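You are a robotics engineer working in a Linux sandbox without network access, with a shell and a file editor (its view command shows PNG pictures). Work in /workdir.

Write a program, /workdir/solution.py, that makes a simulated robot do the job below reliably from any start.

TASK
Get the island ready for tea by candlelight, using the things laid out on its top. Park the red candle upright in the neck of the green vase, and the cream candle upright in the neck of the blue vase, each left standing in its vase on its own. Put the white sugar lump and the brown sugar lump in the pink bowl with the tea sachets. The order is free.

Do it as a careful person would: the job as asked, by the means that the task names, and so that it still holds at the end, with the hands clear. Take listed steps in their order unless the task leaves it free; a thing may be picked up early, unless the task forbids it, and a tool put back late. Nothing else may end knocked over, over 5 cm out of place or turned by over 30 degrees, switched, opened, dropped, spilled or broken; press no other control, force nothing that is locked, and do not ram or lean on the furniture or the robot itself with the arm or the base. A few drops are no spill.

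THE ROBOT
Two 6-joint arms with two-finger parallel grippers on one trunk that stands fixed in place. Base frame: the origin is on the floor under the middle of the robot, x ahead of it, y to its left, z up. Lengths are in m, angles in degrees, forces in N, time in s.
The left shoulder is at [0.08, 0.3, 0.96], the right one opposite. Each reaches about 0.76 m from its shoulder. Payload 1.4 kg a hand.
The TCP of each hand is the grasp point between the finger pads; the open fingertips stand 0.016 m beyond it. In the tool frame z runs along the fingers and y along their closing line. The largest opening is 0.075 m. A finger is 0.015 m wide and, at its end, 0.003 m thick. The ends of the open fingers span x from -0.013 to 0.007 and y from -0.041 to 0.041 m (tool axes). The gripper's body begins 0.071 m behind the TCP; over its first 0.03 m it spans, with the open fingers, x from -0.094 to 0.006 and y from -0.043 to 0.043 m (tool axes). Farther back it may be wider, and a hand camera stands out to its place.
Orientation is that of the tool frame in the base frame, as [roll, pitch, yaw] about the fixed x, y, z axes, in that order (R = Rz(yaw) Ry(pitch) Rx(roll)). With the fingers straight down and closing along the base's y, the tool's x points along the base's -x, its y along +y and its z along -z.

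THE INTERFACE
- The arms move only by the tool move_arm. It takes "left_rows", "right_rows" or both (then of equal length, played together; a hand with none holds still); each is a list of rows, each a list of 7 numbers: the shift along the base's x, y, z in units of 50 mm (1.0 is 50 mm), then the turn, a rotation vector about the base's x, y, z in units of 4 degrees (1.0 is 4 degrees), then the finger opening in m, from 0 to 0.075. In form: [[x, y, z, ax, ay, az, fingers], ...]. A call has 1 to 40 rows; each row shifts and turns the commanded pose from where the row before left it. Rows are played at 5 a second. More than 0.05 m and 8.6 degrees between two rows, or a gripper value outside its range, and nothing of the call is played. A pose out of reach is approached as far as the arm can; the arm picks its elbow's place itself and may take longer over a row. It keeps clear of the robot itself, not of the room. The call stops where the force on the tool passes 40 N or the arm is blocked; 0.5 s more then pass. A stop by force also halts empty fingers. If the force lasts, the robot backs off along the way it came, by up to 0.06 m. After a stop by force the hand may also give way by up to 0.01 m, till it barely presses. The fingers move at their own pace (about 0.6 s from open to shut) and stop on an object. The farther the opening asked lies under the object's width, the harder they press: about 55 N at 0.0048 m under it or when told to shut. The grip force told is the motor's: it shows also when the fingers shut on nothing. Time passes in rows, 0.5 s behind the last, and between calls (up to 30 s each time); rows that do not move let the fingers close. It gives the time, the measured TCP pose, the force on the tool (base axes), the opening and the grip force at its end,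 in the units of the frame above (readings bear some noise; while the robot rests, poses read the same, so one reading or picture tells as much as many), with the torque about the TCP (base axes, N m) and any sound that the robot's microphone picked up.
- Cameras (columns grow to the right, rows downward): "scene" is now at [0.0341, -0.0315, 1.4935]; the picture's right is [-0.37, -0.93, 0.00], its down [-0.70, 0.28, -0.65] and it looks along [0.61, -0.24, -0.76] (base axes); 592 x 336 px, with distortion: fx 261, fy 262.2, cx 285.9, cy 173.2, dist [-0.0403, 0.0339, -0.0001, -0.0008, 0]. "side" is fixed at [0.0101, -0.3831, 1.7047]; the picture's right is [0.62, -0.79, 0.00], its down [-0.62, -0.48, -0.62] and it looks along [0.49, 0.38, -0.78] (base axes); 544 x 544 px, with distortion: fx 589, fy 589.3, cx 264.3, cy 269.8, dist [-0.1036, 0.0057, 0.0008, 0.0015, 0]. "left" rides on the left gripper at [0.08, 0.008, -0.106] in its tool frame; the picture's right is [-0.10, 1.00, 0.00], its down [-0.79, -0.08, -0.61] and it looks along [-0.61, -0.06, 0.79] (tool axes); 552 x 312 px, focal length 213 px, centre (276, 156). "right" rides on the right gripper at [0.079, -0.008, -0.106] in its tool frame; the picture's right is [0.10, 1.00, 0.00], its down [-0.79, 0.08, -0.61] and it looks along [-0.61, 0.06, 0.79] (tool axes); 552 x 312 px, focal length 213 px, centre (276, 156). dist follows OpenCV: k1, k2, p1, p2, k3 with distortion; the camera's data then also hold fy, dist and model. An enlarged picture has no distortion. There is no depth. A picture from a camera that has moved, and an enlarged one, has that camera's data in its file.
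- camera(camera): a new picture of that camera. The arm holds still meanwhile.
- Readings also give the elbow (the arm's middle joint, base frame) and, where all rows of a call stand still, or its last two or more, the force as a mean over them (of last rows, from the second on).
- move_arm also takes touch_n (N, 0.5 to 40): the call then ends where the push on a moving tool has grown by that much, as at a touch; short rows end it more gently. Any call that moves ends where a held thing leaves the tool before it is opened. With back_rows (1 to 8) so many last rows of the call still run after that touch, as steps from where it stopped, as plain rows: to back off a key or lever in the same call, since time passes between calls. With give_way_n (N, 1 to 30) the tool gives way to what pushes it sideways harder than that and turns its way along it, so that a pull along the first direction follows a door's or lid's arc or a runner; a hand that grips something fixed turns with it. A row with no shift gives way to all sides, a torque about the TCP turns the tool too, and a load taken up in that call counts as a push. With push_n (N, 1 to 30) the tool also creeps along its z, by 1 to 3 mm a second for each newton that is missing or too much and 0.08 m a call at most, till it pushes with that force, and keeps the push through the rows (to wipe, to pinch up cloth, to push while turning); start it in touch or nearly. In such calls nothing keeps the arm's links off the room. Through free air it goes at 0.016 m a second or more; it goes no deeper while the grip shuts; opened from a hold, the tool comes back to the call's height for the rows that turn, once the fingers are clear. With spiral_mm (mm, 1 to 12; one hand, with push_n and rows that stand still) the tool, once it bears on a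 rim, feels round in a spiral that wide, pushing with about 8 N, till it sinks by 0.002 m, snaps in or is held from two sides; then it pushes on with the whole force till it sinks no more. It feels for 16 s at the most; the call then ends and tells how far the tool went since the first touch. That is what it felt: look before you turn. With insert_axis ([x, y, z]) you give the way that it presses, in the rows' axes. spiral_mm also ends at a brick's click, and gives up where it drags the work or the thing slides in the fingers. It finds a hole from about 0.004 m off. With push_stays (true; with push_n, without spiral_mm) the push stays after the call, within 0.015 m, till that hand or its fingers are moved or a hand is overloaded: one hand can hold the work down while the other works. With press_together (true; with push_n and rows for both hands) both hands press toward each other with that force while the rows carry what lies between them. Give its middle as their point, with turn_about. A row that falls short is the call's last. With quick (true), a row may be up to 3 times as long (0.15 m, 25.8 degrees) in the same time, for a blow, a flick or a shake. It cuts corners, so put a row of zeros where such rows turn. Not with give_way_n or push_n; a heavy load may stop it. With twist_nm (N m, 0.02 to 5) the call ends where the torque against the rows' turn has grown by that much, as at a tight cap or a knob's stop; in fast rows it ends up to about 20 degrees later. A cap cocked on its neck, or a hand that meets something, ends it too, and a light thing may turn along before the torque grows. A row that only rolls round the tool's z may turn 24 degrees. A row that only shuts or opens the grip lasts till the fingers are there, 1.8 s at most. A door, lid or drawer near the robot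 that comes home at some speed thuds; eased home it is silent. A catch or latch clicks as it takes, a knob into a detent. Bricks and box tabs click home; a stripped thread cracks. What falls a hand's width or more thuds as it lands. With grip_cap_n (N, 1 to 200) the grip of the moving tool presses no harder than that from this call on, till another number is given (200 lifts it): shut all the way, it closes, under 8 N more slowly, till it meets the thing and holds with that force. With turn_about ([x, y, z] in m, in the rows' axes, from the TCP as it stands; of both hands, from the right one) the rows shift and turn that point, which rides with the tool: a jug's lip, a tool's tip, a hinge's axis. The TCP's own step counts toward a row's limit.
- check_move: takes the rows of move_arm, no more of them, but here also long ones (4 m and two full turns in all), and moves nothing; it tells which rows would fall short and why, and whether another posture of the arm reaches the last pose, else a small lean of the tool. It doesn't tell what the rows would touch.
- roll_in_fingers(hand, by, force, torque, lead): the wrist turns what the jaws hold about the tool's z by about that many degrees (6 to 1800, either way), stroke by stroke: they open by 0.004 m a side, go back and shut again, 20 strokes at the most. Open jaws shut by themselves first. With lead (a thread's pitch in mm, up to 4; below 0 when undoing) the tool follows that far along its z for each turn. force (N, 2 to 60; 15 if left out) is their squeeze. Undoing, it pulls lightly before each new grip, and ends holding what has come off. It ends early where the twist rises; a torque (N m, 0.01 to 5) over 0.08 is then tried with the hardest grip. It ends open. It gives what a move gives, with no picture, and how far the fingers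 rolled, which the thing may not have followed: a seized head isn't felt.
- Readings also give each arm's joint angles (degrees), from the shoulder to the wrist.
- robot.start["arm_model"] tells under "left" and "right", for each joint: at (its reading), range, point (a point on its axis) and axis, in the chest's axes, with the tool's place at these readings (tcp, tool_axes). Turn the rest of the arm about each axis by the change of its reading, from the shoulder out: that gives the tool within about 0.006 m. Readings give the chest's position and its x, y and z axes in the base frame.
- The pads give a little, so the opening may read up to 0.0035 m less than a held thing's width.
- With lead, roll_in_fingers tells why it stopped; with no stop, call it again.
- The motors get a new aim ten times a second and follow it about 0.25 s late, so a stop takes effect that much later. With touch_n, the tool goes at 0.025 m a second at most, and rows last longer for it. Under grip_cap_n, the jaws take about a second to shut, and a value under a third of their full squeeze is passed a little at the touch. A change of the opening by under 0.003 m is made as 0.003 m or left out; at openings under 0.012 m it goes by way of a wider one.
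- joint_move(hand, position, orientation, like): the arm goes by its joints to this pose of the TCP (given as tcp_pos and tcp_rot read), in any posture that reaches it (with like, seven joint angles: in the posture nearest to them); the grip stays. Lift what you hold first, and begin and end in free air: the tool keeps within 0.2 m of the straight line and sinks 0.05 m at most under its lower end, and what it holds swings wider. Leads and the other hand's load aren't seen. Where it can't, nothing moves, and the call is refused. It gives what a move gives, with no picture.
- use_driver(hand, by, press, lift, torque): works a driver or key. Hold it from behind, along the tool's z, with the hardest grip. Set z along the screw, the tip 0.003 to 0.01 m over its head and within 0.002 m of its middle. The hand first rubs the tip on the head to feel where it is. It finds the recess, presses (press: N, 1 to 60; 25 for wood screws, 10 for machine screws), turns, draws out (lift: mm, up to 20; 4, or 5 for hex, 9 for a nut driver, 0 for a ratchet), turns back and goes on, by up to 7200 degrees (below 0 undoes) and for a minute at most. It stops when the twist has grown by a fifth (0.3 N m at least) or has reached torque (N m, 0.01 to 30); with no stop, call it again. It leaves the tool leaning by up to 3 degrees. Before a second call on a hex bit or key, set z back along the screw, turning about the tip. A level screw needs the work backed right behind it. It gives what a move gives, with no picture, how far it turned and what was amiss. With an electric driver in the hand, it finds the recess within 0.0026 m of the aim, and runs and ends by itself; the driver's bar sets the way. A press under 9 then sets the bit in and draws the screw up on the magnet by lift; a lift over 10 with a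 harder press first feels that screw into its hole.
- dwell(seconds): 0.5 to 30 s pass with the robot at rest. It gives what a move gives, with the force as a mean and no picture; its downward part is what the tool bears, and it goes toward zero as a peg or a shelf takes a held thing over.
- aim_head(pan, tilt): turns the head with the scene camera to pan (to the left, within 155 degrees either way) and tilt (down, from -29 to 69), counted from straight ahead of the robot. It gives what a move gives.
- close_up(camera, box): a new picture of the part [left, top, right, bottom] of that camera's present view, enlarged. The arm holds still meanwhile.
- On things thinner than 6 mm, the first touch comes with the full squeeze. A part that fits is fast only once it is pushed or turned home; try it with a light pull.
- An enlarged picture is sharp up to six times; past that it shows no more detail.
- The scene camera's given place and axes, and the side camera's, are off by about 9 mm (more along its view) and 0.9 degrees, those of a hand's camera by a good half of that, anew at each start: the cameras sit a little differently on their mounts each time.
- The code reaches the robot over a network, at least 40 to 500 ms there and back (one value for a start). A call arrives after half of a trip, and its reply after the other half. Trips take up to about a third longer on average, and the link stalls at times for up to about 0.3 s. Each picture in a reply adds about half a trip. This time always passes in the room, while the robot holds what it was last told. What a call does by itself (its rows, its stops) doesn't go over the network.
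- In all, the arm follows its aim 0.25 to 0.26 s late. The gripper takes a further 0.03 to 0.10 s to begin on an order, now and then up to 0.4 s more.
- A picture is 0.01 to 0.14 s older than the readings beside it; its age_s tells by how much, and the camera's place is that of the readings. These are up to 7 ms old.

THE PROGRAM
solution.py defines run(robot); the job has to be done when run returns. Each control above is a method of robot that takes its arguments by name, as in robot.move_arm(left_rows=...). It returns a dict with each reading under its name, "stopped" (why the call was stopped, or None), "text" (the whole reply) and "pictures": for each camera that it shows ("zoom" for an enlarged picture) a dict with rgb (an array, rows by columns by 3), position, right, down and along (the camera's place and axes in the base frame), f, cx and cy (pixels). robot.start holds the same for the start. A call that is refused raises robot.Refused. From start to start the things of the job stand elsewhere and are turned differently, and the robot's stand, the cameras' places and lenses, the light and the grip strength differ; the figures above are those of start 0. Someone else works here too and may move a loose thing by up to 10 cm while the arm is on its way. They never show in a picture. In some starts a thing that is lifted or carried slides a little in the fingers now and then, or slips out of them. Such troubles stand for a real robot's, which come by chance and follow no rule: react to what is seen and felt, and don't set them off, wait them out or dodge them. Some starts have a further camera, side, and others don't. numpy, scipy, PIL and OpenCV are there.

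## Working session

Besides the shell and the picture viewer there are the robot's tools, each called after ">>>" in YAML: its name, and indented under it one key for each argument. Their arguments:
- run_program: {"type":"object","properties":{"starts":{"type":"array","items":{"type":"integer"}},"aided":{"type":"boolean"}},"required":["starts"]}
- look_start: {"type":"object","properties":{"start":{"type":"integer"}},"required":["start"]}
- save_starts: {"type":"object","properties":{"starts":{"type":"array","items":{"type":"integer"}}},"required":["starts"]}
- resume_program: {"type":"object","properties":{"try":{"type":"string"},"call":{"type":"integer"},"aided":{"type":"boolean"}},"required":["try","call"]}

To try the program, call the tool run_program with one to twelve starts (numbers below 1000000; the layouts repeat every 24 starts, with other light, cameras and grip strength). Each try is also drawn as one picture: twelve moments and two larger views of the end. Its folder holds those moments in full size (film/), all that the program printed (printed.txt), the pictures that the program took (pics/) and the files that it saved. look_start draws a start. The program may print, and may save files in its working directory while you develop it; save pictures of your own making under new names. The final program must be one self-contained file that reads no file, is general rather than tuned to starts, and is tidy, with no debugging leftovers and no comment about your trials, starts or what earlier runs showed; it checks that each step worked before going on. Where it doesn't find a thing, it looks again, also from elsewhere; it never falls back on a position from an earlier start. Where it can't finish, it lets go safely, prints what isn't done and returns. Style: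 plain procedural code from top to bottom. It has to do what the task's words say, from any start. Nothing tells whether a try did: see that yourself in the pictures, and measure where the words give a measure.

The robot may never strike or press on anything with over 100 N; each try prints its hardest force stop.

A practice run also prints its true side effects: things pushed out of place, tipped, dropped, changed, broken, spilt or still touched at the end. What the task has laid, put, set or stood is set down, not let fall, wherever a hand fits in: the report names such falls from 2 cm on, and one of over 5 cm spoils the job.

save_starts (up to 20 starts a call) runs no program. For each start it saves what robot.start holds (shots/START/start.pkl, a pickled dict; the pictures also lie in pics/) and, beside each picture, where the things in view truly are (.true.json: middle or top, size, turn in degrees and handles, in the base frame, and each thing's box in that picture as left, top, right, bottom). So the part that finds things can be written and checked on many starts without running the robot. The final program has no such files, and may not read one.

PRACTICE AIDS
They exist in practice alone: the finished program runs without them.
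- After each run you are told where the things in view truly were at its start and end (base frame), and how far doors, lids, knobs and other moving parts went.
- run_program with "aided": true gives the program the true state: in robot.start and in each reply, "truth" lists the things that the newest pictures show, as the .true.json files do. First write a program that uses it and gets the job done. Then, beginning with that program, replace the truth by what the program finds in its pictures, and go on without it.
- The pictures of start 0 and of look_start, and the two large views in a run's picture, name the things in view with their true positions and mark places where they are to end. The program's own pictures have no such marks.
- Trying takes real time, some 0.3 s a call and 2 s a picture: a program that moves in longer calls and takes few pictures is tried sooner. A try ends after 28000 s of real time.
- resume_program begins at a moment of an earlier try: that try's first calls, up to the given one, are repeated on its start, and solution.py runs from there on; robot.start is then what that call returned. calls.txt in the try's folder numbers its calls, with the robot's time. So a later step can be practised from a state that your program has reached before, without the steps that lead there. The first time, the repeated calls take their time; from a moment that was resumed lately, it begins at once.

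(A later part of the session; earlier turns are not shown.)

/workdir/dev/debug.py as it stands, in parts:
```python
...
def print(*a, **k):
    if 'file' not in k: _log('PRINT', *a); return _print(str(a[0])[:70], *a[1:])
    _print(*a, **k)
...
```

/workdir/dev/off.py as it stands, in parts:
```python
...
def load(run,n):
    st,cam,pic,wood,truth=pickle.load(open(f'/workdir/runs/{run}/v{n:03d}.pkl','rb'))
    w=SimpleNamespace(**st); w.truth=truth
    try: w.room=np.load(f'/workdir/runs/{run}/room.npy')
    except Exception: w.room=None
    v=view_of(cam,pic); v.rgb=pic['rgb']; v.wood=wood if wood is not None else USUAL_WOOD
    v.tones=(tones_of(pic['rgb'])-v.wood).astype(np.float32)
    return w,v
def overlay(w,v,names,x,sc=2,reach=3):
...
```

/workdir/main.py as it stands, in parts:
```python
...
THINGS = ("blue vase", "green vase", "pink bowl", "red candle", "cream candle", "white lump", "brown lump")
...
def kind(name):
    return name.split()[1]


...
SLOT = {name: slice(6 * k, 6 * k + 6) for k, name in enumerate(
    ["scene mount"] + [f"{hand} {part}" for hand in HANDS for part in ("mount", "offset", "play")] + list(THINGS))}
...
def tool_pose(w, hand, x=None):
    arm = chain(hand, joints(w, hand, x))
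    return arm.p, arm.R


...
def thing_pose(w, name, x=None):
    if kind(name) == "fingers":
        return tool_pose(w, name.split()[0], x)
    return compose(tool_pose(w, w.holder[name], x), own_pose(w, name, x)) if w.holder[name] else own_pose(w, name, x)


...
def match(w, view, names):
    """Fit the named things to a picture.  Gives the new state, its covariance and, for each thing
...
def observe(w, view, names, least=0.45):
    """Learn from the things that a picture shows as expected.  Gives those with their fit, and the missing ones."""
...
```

View /tmp/m1.png

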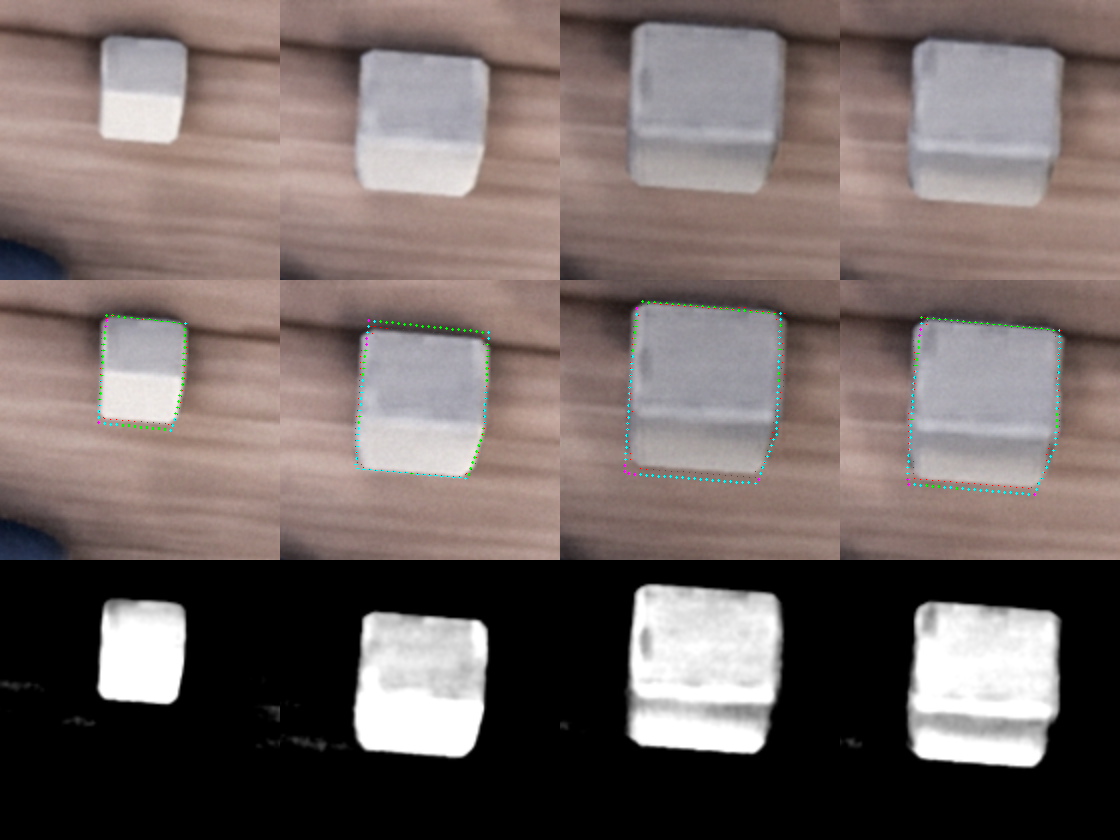

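```bash
cd /workdir/dev; cat > /tmp/t3.py <<'EOF'
import sys; sys.path.insert(0,'/workdir/dev')
from off import *
ims=[]
for n in (33,34):
    w,v=load('019_start234',n); name='white lump'
    x,cov,q=match(w,v,list(THINGS)); print({k:round(float(a),2) for k,a in q.items()})
    print(' dx play',np.degrees((x-w.x)[SLOT['right play']]),'mount',(x-w.x)[SLOT['right mount']]*1000,'lump',(x-w.x)[SLOT[name]]*1000)
    ims.append(overlay(w,v,list(q),x,sc=1))
    x,cov,q=match(w,v,[name]); print(' alone play',np.degrees((x-w.x)[SLOT['right play']]),'mount',(x-w.x)[SLOT['right mount']]*1000,'lump',(x-w.x)[SLOT[name]]*1000)
    print(observe(w,v,list(THINGS)))
cv2.imwrite('/tmp/m1.png',np.hstack(ims))
EOF
python /tmp/t3.py; grep "v3[34] right" ../runs/019_start234/log.txt | cut -c1-300;  grep "right mount\|right offset" ../runs/019_start234/log.txt | cut -c1-200
```

```text
{'blue vase': 0.94, 'white lump': 0.46}
 dx play [ 0.306  0.187  0.051 -0.022 -0.171  0.032] mount [ 0.025  0.053 -0.028  0.288 -0.187 -0.024] lump [ 0.066  0.228 -0.015  0.     0.    -0.484]
 alone play [ 0.208 -0.019 -0.079 -0.089 -0.094  0.008] mount [-0.014  0.021 -0.003  0.146  0.104  0.011] lump [  0.029   0.133  -0.004   0.      0.    -10.761]
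({'blue vase': np.float64(0.9375), 'white lump': np.float64(0.45977011494252873)}, [])
{'blue vase': 1.0, 'white lump': 0.41}
 dx play [ 0.058  0.078  0.033 -0.007 -0.046  0.043] mount [ 0.005  0.013 -0.007  0.075 -0.041 -0.003] lump [0.017 0.105 0.002 0.    0.    3.885]
 alone play [-0.    -0.152 -0.095 -0.035 -0.013  0.018] mount [-0.011  0.005  0.006  0.072  0.082  0.017] lump [ 0.021 -0.056 -0.019  0.     0.    -3.215]
({'blue vase': np.float64(1.0)}, ['white lump'])
[c64 t146 cpu10] v33 right f579 blue vase 0.94 at [555.6  36.9 910. ]; white lump 0.46 at [443.5  77.7 916.9] 
[c67 t151 cpu10] v34 right f640 blue vase 1.00 at [555.6  37.1 910. ] MISSED white lump 0.41
[c40 t85 cpu6] right mount [0. 0. 0. 0. 0. 0.] +- [ 4.   4.  10.   0.5  0.5  0.5]
[c40 t85 cpu6] right offset [0. 0. 0. 0. 0. 0.] +- [1.5 1.2 1.5 2.5 2.5 2.5]
[c55 t126 cpu7] right mount [-3.3  2.3  5.8 -0.1  0.2  0.3] +- [0.6 0.6 0.5 0.2 0.2 0.2]
[c55 t126 cpu7] right offset [-2.7  0.1  0.3  1.7 -3.1 -0.2] +- [0.6 0.5 0.4 0.5 0.5 0.4]
[c398 t811 cpu65] right mount [-3.1  2.8  4.8 -0.2  0.1  0.3] +- [0.3 0.4 0.4 0.1 0.1 0.1]
[c398 t811 cpu65] right offset [-2.1  0.5 -0.2  1.7 -2.4  0.5] +- [0.2 0.2 0.3 0.2 0.2 0.2]
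```

View /tmp/m1.png

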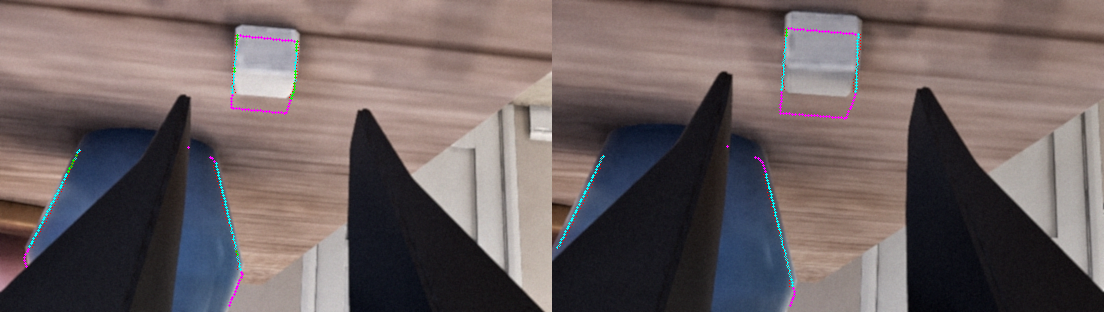

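```bash
cd /workdir/dev; cat > alonetest.py <<'EOF'
import re,glob,sys,collections,pickle
from off import *
R=[]
for pre in sys.argv[2:]:
  for d in sorted(glob.glob(f'../runs/{pre}*')):
    cur=None; run=d.split('/')[-1]
    for l in open(d+'/log.txt'):
        m=re.search(r'>> (\w+)(.*)',l)
        if m:
            cur=None
            if m.group(1)=='pick': cur=' '.join(m.group(2).split()[1:3]); hand=m.group(2).split()[0]; k=0
            continue
        if not cur: continue
        m=re.search(r'\] v(\d+) (\w+) f(\d+) (.*)',l)
        if not m or m.group(2)=='scene': continue
        k+=1
        if k==1: continue
        n=int(m.group(1)); w,v=load(run,n)
        if cur not in w.turned: continue
        rel=lambda x: thing_pose(w,cur,x)[0]-tool_pose(w,hand,x)[0]
        x0,c0=w.x,w.cov
        xa,_,qa=match(w,v,[cur])
        seen,_=observe(w,v,[t for t in THINGS if kind(t)!='lump' or t not in w.placed])
        R.append((cur,run,n,k,float(qa.get(cur,-1)),float(seen.get(cur,0)),(rel(xa)-rel(w.x))*1000))
pickle.dump(R,open(sys.argv[1],'wb'))
EOF
(python alonetest.py /tmp/a1.pkl 014 016 &) ; python alonetest.py /tmp/a2.pkl 015 019; sleep 25; python - <<'EOF'
import pickle,numpy as np
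np.set_printoptions(precision=1,suppress=True)
R=pickle.load(open('/tmp/a1.pkl','rb'))+pickle.load(open('/tmp/a2.pkl','rb'))
for name in sorted({r[0] for r in R}):
    S=[r for r in R if r[0]==name]; D=np.array([r[6] for r in S])
    print(name,len(S),'alone',np.percentile([r[4] for r in S],[2,10,50]).round(2).tolist(),'joint',np.percentile([r[5] for r in S],[2,10,50]).round(2).tolist(),'diff mm p50/95/max',np.percentile(np.linalg.norm(D,axis=1),[50,95,100]),'mean dz',D[:,2].mean().round(2))
    print('   low alone:',' '.join(f'{r[1][:3]}:{r[1][9:]}v{r[2]}k{r[3]}={r[4]:.2f}/{r[5]:.2f}' for r in sorted(S,key=lambda r:r[4])[:9]))
    print('   big diff:',' '.join(f'{r[1][:3]}:{r[1][9:]}v{r[2]}={r[4]:.2f}/{r[5]:.2f}{r[6]}' for r in sorted(S,key=lambda r:-np.linalg.norm(r[6]))[:4]))
EOF
```

```text
brown lump 152 alone [0.73, 0.77, 0.96] joint [0.72, 0.75, 0.95] diff mm p50/95/max [0.  1.4 1.7] mean dz -0.24
   low alone: 016:137v45k3=0.72/0.72 015:122v46k4=0.72/0.72 019:229v46k4=0.72/0.72 016:137v46k4=0.73/0.73 015:133v45k3=0.73/0.73 019:217v46k4=0.74/0.74 015:133v46k4=0.74/0.74 015:122v45k3=0.74/0.74 019:229v45k3=0.74/0.74
   big diff: 016:143v45=0.99/0.00[-0.6  1.4 -0.8] 014:58v45=0.98/0.96[ 0.2 -0.1 -1.7] 014:53v46=0.93/0.73[-0.6  0.5 -1.5] 014:59v45=0.95/0.82[ 0.3  0.4 -1.6]
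cream candle 296 alone [0.59, 0.77, 0.96] joint [0.59, 0.76, 0.96] diff mm p50/95/max [0.  0.9 7.6] mean dz 0.0
   low alone: 016:127v94k2=0.00/0.00 019:231v94k2=0.00/0.00 019:237v56k2=0.00/0.00 016:125v116k2=0.15/0.00 016:125v118k3=0.33/0.00 014:54v110k4=0.57/0.57 016:128v85k4=0.59/0.59 016:130v110k4=0.61/0.61 014:55v110k4=0.62/0.62
   big diff: 016:125v118=0.33/0.00[-6.7  1.  -3.4] 016:125v116=0.15/0.00[-2.1 -0.3  0.4] 019:218v81=0.84/0.89[ 0.2 -1.   1.6] 016:125v130=0.69/0.69[ 0.1 -1.3  0.4]
red candle 342 alone [0.94, 0.98, 1.0] joint [0.94, 0.98, 1.0] diff mm p50/95/max [0.1 0.8 1.6] mean dz -0.02
   low alone: 014:40v57k3=0.00/0.00 016:128v57k3=0.00/0.00 015:142v57k3=0.00/0.00 014:45v97k4=0.47/0.47 015:139v92k4=0.93/0.94 016:128v108k3=0.93/0.93 015:141v82k4=0.93/0.95 019:235v92k4=0.94/0.94 019:237v115k4=0.94/0.94
   big diff: 019:221v70=0.99/0.98[-1.1  0.  -1.2] 015:142v57=0.00/0.00[-0.1 -1.4  0.1] 015:122v98=1.00/1.00[-0.4 -0.6  1.2] 015:123v58=0.99/0.97[ 1.3 -0.2 -0.5]
white lump 162 alone [0.78, 0.91, 0.97] joint [0.0, 0.77, 0.96] diff mm p50/95/max [0.1 3.  4.7] mean dz -0.33
   low alone: 015:139v34k4=0.73/0.73 014:40v34k4=0.75/0.75 016:136v34k4=0.75/0.77 015:143v34k4=0.77/0.77 014:55v34k4=0.81/0.81 019:237v33k3=0.81/0.81 014:45v34k4=0.82/0.82 016:143v34k4=0.82/0.82 019:238v33k3=0.86/0.93
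   big diff: 019:234v61=0.98/0.00[-1.4 -0.2 -4.5] 019:234v43=0.98/0.00[-1.3 -0.1 -4.4] 019:234v52=0.98/0.00[-1.2 -0.1 -4.3] 019:234v70=0.97/0.00[-1.2 -0.  -4.1]
```

```bash
cd /workdir; ls; cat dev/build.sh; cat dev/ed.py; grep -n "not any(name in look" main.py; diff main.py dev/main_019.py && echo same
```

```text
dev
main.py
pics
runs
shots
solution.py
start0
#!/bin/sh
cd /workdir && cat main.py dev/debug.py "$@" > solution.py && python3 -c "import ast;ast.parse(open('solution.py').read())" && wc -l main.py
"""tiny edit helper: from ed import *; rep/cut; save()"""
s=open('/workdir/main.py').read()
def rep(a,b,n=1):
    global s
    assert s.count(a)==n,(s.count(a),a)
    s=s.replace(a,b)
def cut(a,b,new):
    global s
    assert s.count(a)==1,(s.count(a),a)
    i=s.index(a); j=s.index(b,i) if b else len(s)
    s=s[:i]+new+s[j:]
def save():
    compile(s,'main.py','exec'); open('/workdir/main.py','w').write(s)
1393:        if not any(name in look(w, camera, points).seen for camera in (hand, "scene")):
same
```

```bash
cd /workdir; sed -n 1,520p main.py
```

```text
"""Stand two candles in their vases and put two sugar lumps in the tea bowl.

The things are found by colour and their known outlines are fitted to the pictures.  The same fits
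calibrate the cameras and the arms' joints, so that all motion is planned on true poses.  A thing
that no hand can take straight to its goal is first laid down where one can.
"""
from types import SimpleNamespace

import cv2
import numpy as np
from scipy.spatial.transform import Rotation

DEG = np.pi / 180
UP = np.array([0.0, 0.0, 1.0])
HANDS = ("left", "right")
OTHER = {"left": "right", "right": "left"}
SIDE = {"left": 1, "right": -1}
GOALS = {"white lump": "pink bowl", "brown lump": "pink bowl",
         "red candle": "green vase", "cream candle": "blue vase"}
THINGS = ("blue vase", "green vase", "pink bowl", "red candle", "cream candle", "white lump", "brown lump")


class Setback(Exception):
    """A step did not work out; the robot has to look again and plan anew."""


# ---------------------------------------------------------------- the arms

UPPER_ARM, FOREARM, ELBOW_BEND, WRIST = 0.264, 0.2522, 13.76 * DEG, 0.0738
KNUCKLE_TO_TCP = np.array([0.0436, 0.0, 0.1666])
LOWEST = np.array([-140, -88, 17, -88, -84, -118]) * DEG
HIGHEST = np.array([140, 118, 175, 88, 84, 118]) * DEG
PARKED = {hand: np.array([70 * SIDE[hand], -15, 75, 75, 0, 0]) * DEG for hand in HANDS}
OPEN = 0.075
PADS = np.array([-0.001, 0.0, 0.01])
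LENS = {hand: np.array([0.0794, 0.0078 * SIDE[hand], -0.1068]) for hand in HANDS}


def unit(v):
    return v / np.linalg.norm(v, axis=-1, keepdims=True)


def apply(R, v):
    return (R @ np.asarray(v)[..., None])[..., 0]


def inverse(R):
    return np.swapaxes(R, -1, -2)


def compose(outer, inner):
    """Poses are pairs of a place and a rotation."""
    return outer[0] + apply(outer[1], inner[0]), outer[1] @ inner[1]


def reverse(pose):
    return -apply(inverse(pose[1]), pose[0]), inverse(pose[1])


def turn(axis, angle):
    """Rotations about the x, y or z axis (0, 1, 2)."""
    angle = np.asarray(angle, float)
    R = np.zeros(angle.shape + (3, 3))
    i, j = (axis + 1) % 3, (axis + 2) % 3
    R[..., axis, axis] = 1
    R[..., i, i] = R[..., j, j] = np.cos(angle)
    R[..., j, i], R[..., i, j] = np.sin(angle), -np.sin(angle)
    return R


def spin(rotvec):
    return Rotation.from_rotvec(np.reshape(rotvec, (-1, 3))).as_matrix().reshape(np.shape(rotvec) + (3,))


def frame(z, x):
    """The rotation whose z axis is z and whose x axis is as near to x as can be."""
    z, x = np.broadcast_arrays(unit(z), x)
    y = unit(np.cross(z, x))
    return np.stack([np.cross(y, z), y, z], -1)


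def heading(angle):
    return turn(2, angle)[..., 0]


LENS_AXES = {hand: frame(np.array([-0.6087, -0.06 * SIDE[hand], 0.7911]), np.array([-0.098 * SIDE[hand], 0.9952, 0]))
             for hand in HANDS}


def shoulder(hand):
    return np.array([0.06, 0.3 * SIDE[hand], 0.96])


def chain(hand, q):
    """Forward kinematics: where the joints and the tool are for joint angles q."""
    plane = turn(2, q[..., 0])
    root = shoulder(hand) + 0.02 * plane[..., 0]
    elbow = root + UPPER_ARM * (plane @ turn(1, q[..., 1]))[..., 2]
    wrist = elbow + FOREARM * (plane @ turn(1, q[..., 1] + q[..., 2] - ELBOW_BEND))[..., 2]
    link = plane @ turn(1, q[..., 1:4].sum(-1))
    knuckle = wrist + WRIST * link[..., 2]
    R = link @ turn(0, q[..., 4]) @ turn(2, q[..., 5])
    return SimpleNamespace(root=root, elbow=elbow, wrist=wrist, knuckle=knuckle, link=link,
                           forearm=plane @ turn(1, q[..., 1] + q[..., 2]), p=knuckle + R @ KNUCKLE_TO_TCP, R=R)


def solve(hand, p, R):
    """Inverse kinematics.  A pose too far away gives an overstretched elbow, which lies outside LOWEST."""
    knuckle = p - R @ KNUCKLE_TO_TCP - shoulder(hand)
    swing = np.arctan2(knuckle[..., 1], knuckle[..., 0])
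    local = turn(2, -swing) @ R
    pitch = np.arctan2(local[..., 0, 2], local[..., 2, 2])
    out = np.hypot(knuckle[..., 0], knuckle[..., 1]) - 0.02 - WRIST * np.sin(pitch)
    high = knuckle[..., 2] - WRIST * np.cos(pitch)
    cosine = (out ** 2 + high ** 2 - UPPER_ARM ** 2 - FOREARM ** 2) / (2 * UPPER_ARM * FOREARM)
    bend = np.arccos(np.clip(cosine, -1, 1)) - np.clip(cosine - 1, 0, 2)
    lift = np.arctan2(out, high) - np.arctan2(FOREARM * np.sin(bend), UPPER_ARM + FOREARM * np.cos(bend))
    wrist = (pitch - lift - bend - ELBOW_BEND + np.pi) % (2 * np.pi) - np.pi
    return np.stack([swing, lift, bend + ELBOW_BEND, wrist, -np.arcsin(np.clip(local[..., 1, 2], -1, 1)),
                     np.arctan2(local[..., 1, 0], local[..., 1, 1])], -1)


def finger_balls():
    """Balls (x, y, z, radius) that fill the finger on the tool's +y side, y counted from its pad."""
    balls = []
    for z, back, thick in [(0.0145, -0.006, 0.003), (0.005, -0.013, 0.004), (-0.006, -0.022, 0.006),
                           (-0.018, -0.031, 0.009), (-0.031, -0.044, 0.013), (-0.044, -0.061, 0.018),
                           (-0.058, -0.094, 0.022)]:
        front, r = 0.007 - 0.04 * z, thick / 2
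        balls += [(x, r, z, r) for x in np.linspace(back + r, front - r, 2 + int((front - back) / 0.028))]
    return np.array(balls)


FINGER = finger_balls()
PALM = np.array([(x, y, -0.079, 0.017) for x in (-0.08, -0.044, -0.008) for y in (-0.032, 0, 0.032)]
                + [(-0.0436, 0, z, 0.032) for z in (-0.105, -0.14)] + [(-0.08, 0, -0.1, 0.018)]
                + [(x, 0, -0.117, 0.01) for x in (0.0, 0.02, 0.04, 0.06)])
HAND_CORNERS = np.array([(-0.105, 0, -0.05), (-0.005, 0, 0.016), (0.006, 0, 0.016), (0.11, 0, -0.105)])


def arm_balls(hand, q, width):
    """Balls that cover the hand and the forearm, fingers first: centres (..., n, 3) and radii (n)."""
    arm = chain(hand, q)
    finger = FINGER + [0, width / 2, 0, 0]
    tool = np.vstack([finger, finger * [1, -1, 1, 1], PALM, [0.088, 0.009 * SIDE[hand], -0.117, 0.02]])
    link = np.array([(0, 0, 0, 0.04), (-0.06, 0, 0, 0.038), (-0.045, 0, -0.045, 0.036), (0, 0, -WRIST, 0.044)])
    forearm = np.array([(0, 0, -back, 0.04) for back in (0.05, 0.1, 0.15, 0.2)] + [(0.04, 0, -0.245, 0.065)])
    parts = [(arm.p, arm.R, tool), (arm.knuckle, arm.link, link), (arm.wrist, arm.forearm, forearm)]
    return (np.concatenate([p[..., None, :] + balls[:, :3] @ inverse(R) for p, R, balls in parts], -2),
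            np.concatenate([balls[:, 3] for _, _, balls in parts]))


# ---------------------------------------------------------------- the things

TABLE = 0.91
VASE_PROFILE = np.array([(0, 0.03), (0.0485, 0.045), (0.113, 0.0227), (0.161, 0.0296)])
VASE_FLOOR, NECK, VASE_RIM = 0.004, 0.113, 0.161
BOWL_RADIUS, BOWL_RIM, SACHET_TOP, TRAY_TOP = 0.084, 0.0725, 0.054, 0.016
CANDLE_FOOT, CANDLE_TAPER, CANDLE_TIP = -0.1065, 0.077, 0.108
THICKNESS = {"candle": 0.02, "lump": 0.016}
RESTING = {"vase": 0.0, "bowl": 0.0, "candle": 0.01, "lump": 0.007}


def lathe(profile):
    """Points on a body of revolution about z, from its (height, radius) pairs."""
    ring = heading(np.linspace(0, 2 * np.pi, 48, endpoint=False))
    return np.concatenate([radius * ring + height * UP for height, radius in profile])


# Each shape is a list of convex pieces.  A candle's x axis runs from its foot to its wick.
SHAPES = {"vase": [lathe(VASE_PROFILE[:3]), lathe(VASE_PROFILE[2:])],
          "bowl": [lathe([(0.039, 0.067), (BOWL_RIM, BOWL_RADIUS)])],
          "candle": [lathe([(CANDLE_FOOT, 0.01), (CANDLE_TAPER, 0.01), (CANDLE_TIP, 0.005)])[:, [2, 0, 1]]],
          "lump": [np.array([(x, y, z) for x in (-1, 1) for y in (-1, 1) for z in (-1, 1)]) * [0.0076, 0.0076, 0.0068]]}
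LOAD_BALLS = {"candle": np.array([(x, 0, 0, 0.011) for x in np.linspace(-0.1, 0.105, 11)]),
              "lump": np.array([(0, 0, 0, 0.01)])}
FINGER_SECTIONS = [(0.016, -0.005, 0.006, 0.0024), (-0.012, -0.026, 0.007, 0.0066)]
FINGERTIP = np.array([(x, y, z) for z, back, front, thick in FINGER_SECTIONS
                      for x in (back, front) for y in (0, thick)])


def kind(name):
    return name.split()[1]


def shape_of(w, name):
    if kind(name) == "fingers":
        tip = FINGERTIP + [0, w.width[name.split()[0]] / 2, 0]
        return [tip, tip * [1, -1, 1]]
    return SHAPES[kind(name)]


def segment_gap(P, a, b):
    along = np.clip((P - a) @ (b - a) / ((b - a) @ (b - a)), 0, 1)
    return np.linalg.norm(P - a - along[..., None] * (b - a), axis=-1)


def column_gap(beside, above):
    return np.hypot(np.maximum(beside, 0), np.maximum(above, 0)) + np.minimum(np.maximum(beside, above), 0)


def gap_to(w, name, P):
    """Distance from points P to the surface of a thing; the bowl counts with its sachets and its tray."""
    p, R = thing_pose(w, name)
    if kind(name) == "lump":
        return np.linalg.norm(P - p, axis=-1) - 0.011
    if kind(name) == "candle":
        return segment_gap(P, p - 0.099 * R[:, 0], p + 0.105 * R[:, 0]) - 0.01
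    r, h = np.hypot(P[..., 0] - p[0], P[..., 1] - p[1]), P[..., 2] - p[2]
    if kind(name) == "vase":
        return column_gap(r - np.interp(h, *VASE_PROFILE.T), h - VASE_RIM)
    wall = segment_gap(np.stack([r, h], -1), np.array([0.066, 0.04]), np.array([BOWL_RADIUS - 0.002, BOWL_RIM - 0.002]))
    sachets, tray = column_gap(r - 0.06, h - SACHET_TOP), column_gap(r - 0.125, h - TRAY_TOP)
    return np.minimum(wall - 0.002, np.minimum(sachets, tray))


# ---------------------------------------------------------------- what the robot believes
# One Gaussian holds it all, six numbers a slot: the errors of the cameras' mounts, the joints' fixed
# offsets and their play, and the pose of each thing (in the tool's frame while it is held).

SLOT = {name: slice(6 * k, 6 * k + 6) for k, name in enumerate(
    ["scene mount"] + [f"{hand} {part}" for hand in HANDS for part in ("mount", "offset", "play")] + list(THINGS))}
PLAY = 0.35 * DEG


def new_world(robot):
    size = 6 * len(SLOT)
    w = SimpleNamespace(robot=robot, x=np.zeros(size), cov=np.zeros((size, size)), turned={}, holder={}, read={},
                        width={}, grip=dict.fromkeys(HANDS, OPEN), wood={}, head=None, room=None, last_seen={},
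                        placed=set(), sought=set(), picks=dict.fromkeys(GOALS, 0), trail=[], bowl_before=None,
                        deliveries=0, random=np.random.default_rng(0))
    reset_slot(w, "scene mount", 0, [0.008, 0.008, 0.016] + [0.8 * DEG] * 3)
    for hand in HANDS:
        reset_slot(w, hand + " mount", 0, [0.004, 0.004, 0.01] + [0.5 * DEG] * 3)
        reset_slot(w, hand + " offset", 0, np.array([1.5, 1.2, 1.5, 2.5, 2.5, 2.5]) * DEG)
        reset_slot(w, hand + " play", 0, [PLAY] * 6)
    take_readings(w, robot.start)
    w.aim = dict(w.read)
    return w


def reset_slot(w, name, mean, spread):
    slot = SLOT[name]
    w.x[slot] = mean
    w.cov[slot, :] = w.cov[:, slot] = 0
    w.cov[slot, slot] = np.diag(np.square(spread))


def loosen(w, name, spread):
    w.cov[SLOT[name], SLOT[name]] += np.diag(np.square(spread))


def loosen_load(w, name, amount=1.0):
    """A held thing may slide between the pads, and swing about them."""
    swing = 6 * DEG * amount * np.r_[np.cross([0, 1, 0], own_pose(w, name)[0] - PADS), 0, 1, 0]
    w.cov[SLOT[name], SLOT[name]] += np.outer(swing, swing)
    loosen(w, name, amount * np.array([0.005, 0.0003, 0.003, 0.6 * DEG, 0, 0.6 * DEG]))


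def believe(w, name, p, R, spread, holder=None):
    reset_slot(w, name, np.r_[p, 0, 0, 0], spread)
    w.turned[name], w.holder[name] = R, holder


def believe_on_table(w, name, xy, yaw, spread, yaw_spread):
    turnable = kind(name) in THICKNESS
    believe(w, name, [xy[0], xy[1], TABLE + RESTING[kind(name)]], turn(2, yaw),
            [spread, spread, 0.0003, 0, 0, yaw_spread * turnable])


def forget(w, name):
    del w.turned[name], w.holder[name]
    w.placed.discard(name)


def lose(w, name):
    """Give up a thing's place, and that of what has been put in it."""
    for lost in [name] + [other for other in w.placed if GOALS[other] == name]:
        w.last_seen[lost] = place_of(w, lost)
        w.sought.discard(lost)
        forget(w, lost)


def set_joint_reading(w, hand, q):
    """Take a new joint reading; the farther the arm has moved, the less is known of its play and its load."""
    moved = np.linalg.norm(q - w.read.get(hand, q))
    slot, keep = SLOT[hand + " play"], np.exp(-moved / 0.6)
    w.x[slot] *= keep
    w.cov[slot, :] *= keep
    w.cov[:, slot] *= keep
    loosen(w, hand + " play", [PLAY * np.sqrt(1 - keep ** 2)] * 6)
    if load_of(w, hand):
        loosen_load(w, load_of(w, hand), 0.5 * np.sqrt(1 - keep))
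    w.read[hand] = q


def take_readings(w, reply):
    for hand in HANDS:
        R = Rotation.from_euler("xyz", reply[hand + "_tcp_rot"], degrees=True).as_matrix()
        set_joint_reading(w, hand, solve(hand, np.array(reply[hand + "_tcp_pos"]), R))
        w.width[hand] = reply[hand + "_gripper_width"]


def load_of(w, hand):
    return next((name for name, holder in w.holder.items() if holder == hand), None)


def joint_error(w, hand, x=None):
    x = w.x if x is None else x
    return x[..., SLOT[hand + " offset"]] + x[..., SLOT[hand + " play"]]


def joints(w, hand, x=None):
    return w.read[hand] + joint_error(w, hand, x)


def tool_pose(w, hand, x=None):
    arm = chain(hand, joints(w, hand, x))
    return arm.p, arm.R


def own_pose(w, name, x=None):
    """A thing's pose in the frame that carries it: the base's, or the tool's while it is held."""
    slot = (w.x if x is None else x)[..., SLOT[name]]
    return slot[..., :3].copy(), spin(slot[..., 3:]) @ w.turned[name]


def thing_pose(w, name, x=None):
    if kind(name) == "fingers":
        return tool_pose(w, name.split()[0], x)
    return compose(tool_pose(w, w.holder[name], x), own_pose(w, name, x)) if w.holder[name] else own_pose(w, name, x)


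def place_of(w, name):
    return thing_pose(w, name)[0]


def work_middle(w):
    places = [place_of(w, name) for name in w.turned if kind(name) == "vase"]
    return np.mean(places, 0) if places else np.array([0.55, 0, TABLE])


def points_of(w, name):
    p, R = thing_pose(w, name)
    return p + np.concatenate(shape_of(w, name)) @ R.T


def camera_pose(w, view, x=None):
    if view.camera == "scene":
        at, axes = view.at, view.axes
    else:
        arm = chain(view.camera, joints(w, view.camera, x))
        at, axes = arm.p + arm.R @ LENS[view.camera], arm.R @ LENS_AXES[view.camera]
    mount = (w.x if x is None else x)[..., SLOT[view.camera + " mount"]]
    return at + apply(axes, mount[..., :3]), axes @ spin(mount[..., 3:])


# ---------------------------------------------------------------- pictures

USUAL_WOOD = np.array([0.19, -0.07, 4.85])


def tones_of(rgb):
    """Log red/green, log blue/green and log brightness."""
    logs = np.log(cv2.GaussianBlur(rgb.astype(np.float32), (0, 0), 0.8) + 8)
    return np.stack([logs[..., 0] - logs[..., 1], logs[..., 2] - logs[..., 1], logs.mean(-1)], -1)


def ramp(value, zero, one):
    return np.clip((value - zero) / (one - zero), 0, 1)


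def likeness(tones, colour):
    """How much pixels look like a colour, from 0 to 1; their tones are counted from those of the table top."""
    a, b, light = tones[..., 0], tones[..., 1], tones[..., 2]
    if colour == "red":
        return ramp(a, 0.2, 0.45) * ramp(a + b, 0.1, 0.3)
    if colour == "blue":
        return ramp(a, -0.15, -0.3) * ramp(b - a, 0.45, 0.6) * ramp(b, 0.15, 0.26)
    if colour == "green":
        return ramp(a, -0.19, -0.27) * ramp(b + 0.5 * a, 0.06, -0.02)
    if colour == "pink":
        glaze = ramp(a + 2 * b, 0.06, 0.14) * ramp(b, 0, 0.06) * ramp(light, -0.7, -0.4) * ramp(a, -0.21, -0.15)
        return np.maximum(glaze, ramp(a, 0.45, 0.6))
    if colour == "brown":
        return ramp(b + 0.3 * a, -0.09, -0.19) * ramp(a, -0.05, 0.05)
    if colour == "wood":
        return ramp(a + b, -0.075, -0.02) * ramp(abs(a), 0.17, 0.11) * ramp(light, -1.1, -0.8)
    if colour == "black":
        return ramp(light, -0.55, -0.95) * ramp(a, 0.2, 0.05)
    return ramp(a, -0.04, -0.1) * ramp(a, -0.33, -0.26) * ramp(b, 0.26, 0.18) * ramp(light, -0.15, 0.25)


def colour_of(name):
    return "black" if kind(name) == "fingers" else name.split()[0]


def view_of(camera, picture):
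    return SimpleNamespace(camera=camera, at=np.array(picture["position"]), f=picture["f"],
                           axes=frame(np.array(picture["along"]), np.array(picture["right"])),
                           centre=np.array([picture["cx"], picture["cy"]]), size=np.array(picture["rgb"].shape[1::-1]))


def project(w, view, P, x=None):
    at, axes = camera_pose(w, view, x)
    local = (P - at[..., None, :]) @ axes
    return view.centre + view.f * local[..., :2] / np.maximum(local[..., 2:], 0.01)


def unproject(w, view, pixels, height):
    """Where the rays through some pixels meet a level plane; far away for rays that point upward."""
    at, axes = camera_pose(w, view)
    rays = np.concatenate([(pixels - view.centre) / view.f, np.ones(pixels.shape[:-1] + (1,))], -1) @ axes.T
    return at + rays * (height - at[2]) / np.minimum(rays[..., 2:], -1e-3)


def in_view(view, pixels, border=4):
    return ((pixels > border) & (pixels < view.size - 1 - border)).all(-1)


def sample(image, pixels):
    flat = pixels.reshape(len(pixels), -1, 2).astype(np.float32)
    values = cv2.remap(image, flat[..., 0], flat[..., 1], cv2.INTER_LINEAR, borderMode=cv2.BORDER_REPLICATE)
    return values.reshape(pixels.shape[:-1] + image.shape[2:])


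def wide_view(w, camera):
    return w.head if camera == "scene" else view_of(camera, w.robot.start["pictures"][camera])


def take_picture(w, camera, points=None, margin=8):
    """A picture of all that the camera sees, or enlarged to the given points and a margin in pixels."""
    wide = wide_view(w, camera)
    low, high = np.zeros(2), wide.size
    if points is not None:
        pixels = np.clip(project(w, wide, points), 0, wide.size)
        half = wide.size * np.clip(((np.ptp(pixels, axis=0) / 2 + margin) / wide.size).max(), 1 / 12, 1 / 2)
        middle = np.clip((pixels.min(0) + pixels.max(0)) / 2, half, wide.size - half)
        low, high = middle - half, middle + half
    box = [int(round(v)) for v in (*low, *high)]
    picture = w.robot.close_up(camera=camera, box=box)["pictures"]["zoom"]
    view = view_of(camera, picture)
    if camera != "scene":
        R = view.axes @ LENS_AXES[camera].T
        set_joint_reading(w, camera, solve(camera, view.at - R @ LENS[camera], R))
    tones = tones_of(picture["rgb"])
    view.tones = (tones - wood_tones(w, view, tones)).astype(np.float32)
    return view


def wood_tones(w, view, tones):
    """The table top's tones in this camera, which stand in for a white balance."""
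    pixels = np.stack(np.meshgrid(np.arange(0, view.size[0], 4), np.arange(0, view.size[1], 4)), -1).reshape(-1, 2)
    spots, found = unproject(w, view, pixels, TABLE), tones[pixels[:, 1], pixels[:, 0]]
    last = w.wood.get(view.camera, USUAL_WOOD)
    change = found - last
    woody = (abs(change[:, :2]) < 0.11).all(1) & (abs(change[:, 2]) < 0.7) & (abs(change[:, 0] + change[:, 1]) < 0.12)
    woody &= np.linalg.norm(spots - work_middle(w), axis=1) < 0.22 if w.room is None else room_at(w, spots) > 0.02
    if woody.mean() > 0.02:
        w.wood[view.camera] = np.median(found[woody], 0)
    return w.wood.get(view.camera, USUAL_WOOD)


def aim_head(w, pan, tilt):
    take_readings(w, w.robot.aim_head(pan=float(pan), tilt=float(tilt)))
    w.head = view_of("scene", w.robot.camera(camera="scene")["pictures"]["scene"])


MAP_ORIGIN, MAP_STEP, MAP_CELLS = np.array([0.1, -1.0]), 0.005, (200, 400)


def silhouettes(w, view):
    """The pixels that the known things take up."""
    mask = np.zeros(view.size[::-1], np.uint8)
    for name in w.turned:
        p, R = thing_pose(w, name)
        for piece in shape_of(w, name):
            pixels = project(w, view, p + piece @ R.T)
            if abs(pixels).max() < 3000:
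                cv2.fillConvexPoly(mask, cv2.convexHull(pixels.round().astype(np.int32)), 1)
    return cv2.dilate(mask, np.ones((5, 5), np.uint8)) > 0


def map_table(w):
    """Map how far each spot of the wooden top lies from its edge, the hob, the tray and anything unknown."""
    view = take_picture(w, "scene")
    cells = np.stack(np.meshgrid(*map(np.arange, MAP_CELLS), indexing="ij"), -1)
    pixels = project(w, view, np.concatenate([MAP_ORIGIN + MAP_STEP * cells, np.full(MAP_CELLS + (1,), TABLE)], -1))
    wood = likeness(sample(view.tones, pixels), "wood") * in_view(view, pixels)
    wood = (cv2.GaussianBlur(wood.astype(np.float32), (0, 0), 1.5) > 0.5).astype(np.uint8)
    shaded = sample(silhouettes(w, view).astype(np.uint8), pixels)
    disc = cv2.getStructuringElement(cv2.MORPH_ELLIPSE, (11, 11))
    bare = cv2.morphologyEx(cv2.morphologyEx(wood | shaded, cv2.MORPH_CLOSE, disc), cv2.MORPH_OPEN, disc)
    _, labels, stats, _ = cv2.connectedComponentsWithStats(bare)
    bare = (labels == 1 + stats[1:, cv2.CC_STAT_AREA].argmax()).astype(np.uint8)
    bare &= cv2.fillConvexPoly(np.zeros_like(bare), cv2.convexHull(cv2.findNonZero(bare & wood)), 1)
    w.room = cv2.distanceTransform(np.pad(bare, 1), cv2.DIST_L2, 5)[1:-1, 1:-1] * MAP_STEP


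def room_at(w, P):
    cell = np.clip(np.round((P[..., :2] - MAP_ORIGIN) / MAP_STEP), 0, np.array(MAP_CELLS) - 1).astype(int)
    return w.room[cell[..., 0], cell[..., 1]]


# ---------------------------------------------------------------- fitting outlines to pictures

def in_front(piece, depth):
    """A convex piece without its part that lies next to the lens or behind it."""
    kept = depth > 0.025
    share = (0.025 - depth[~kept, None]) / (depth[kept] - depth[~kept, None])
    cuts = piece[~kept, None] + share[..., None] * (piece[kept] - piece[~kept, None])
    return np.vstack([piece[kept], cuts.reshape(-1, 3)]) if kept.any() else piece


def outline(w, view, name, x):
    """Points along the part of a thing's outline that is in the picture: where they are on the thing,
    their pixels and their outward normals; and the share of the outline that they stand for."""
    (p, R), (eye, axes) = thing_pose(w, name, x), camera_pose(w, view, x)
    pieces = [in_front(piece, (p + piece @ R.T - eye) @ axes[:, 2]) for piece in shape_of(w, name)]
    flats = [project(w, view, p + piece @ R.T, x).astype(np.float32) for piece in pieces]
```

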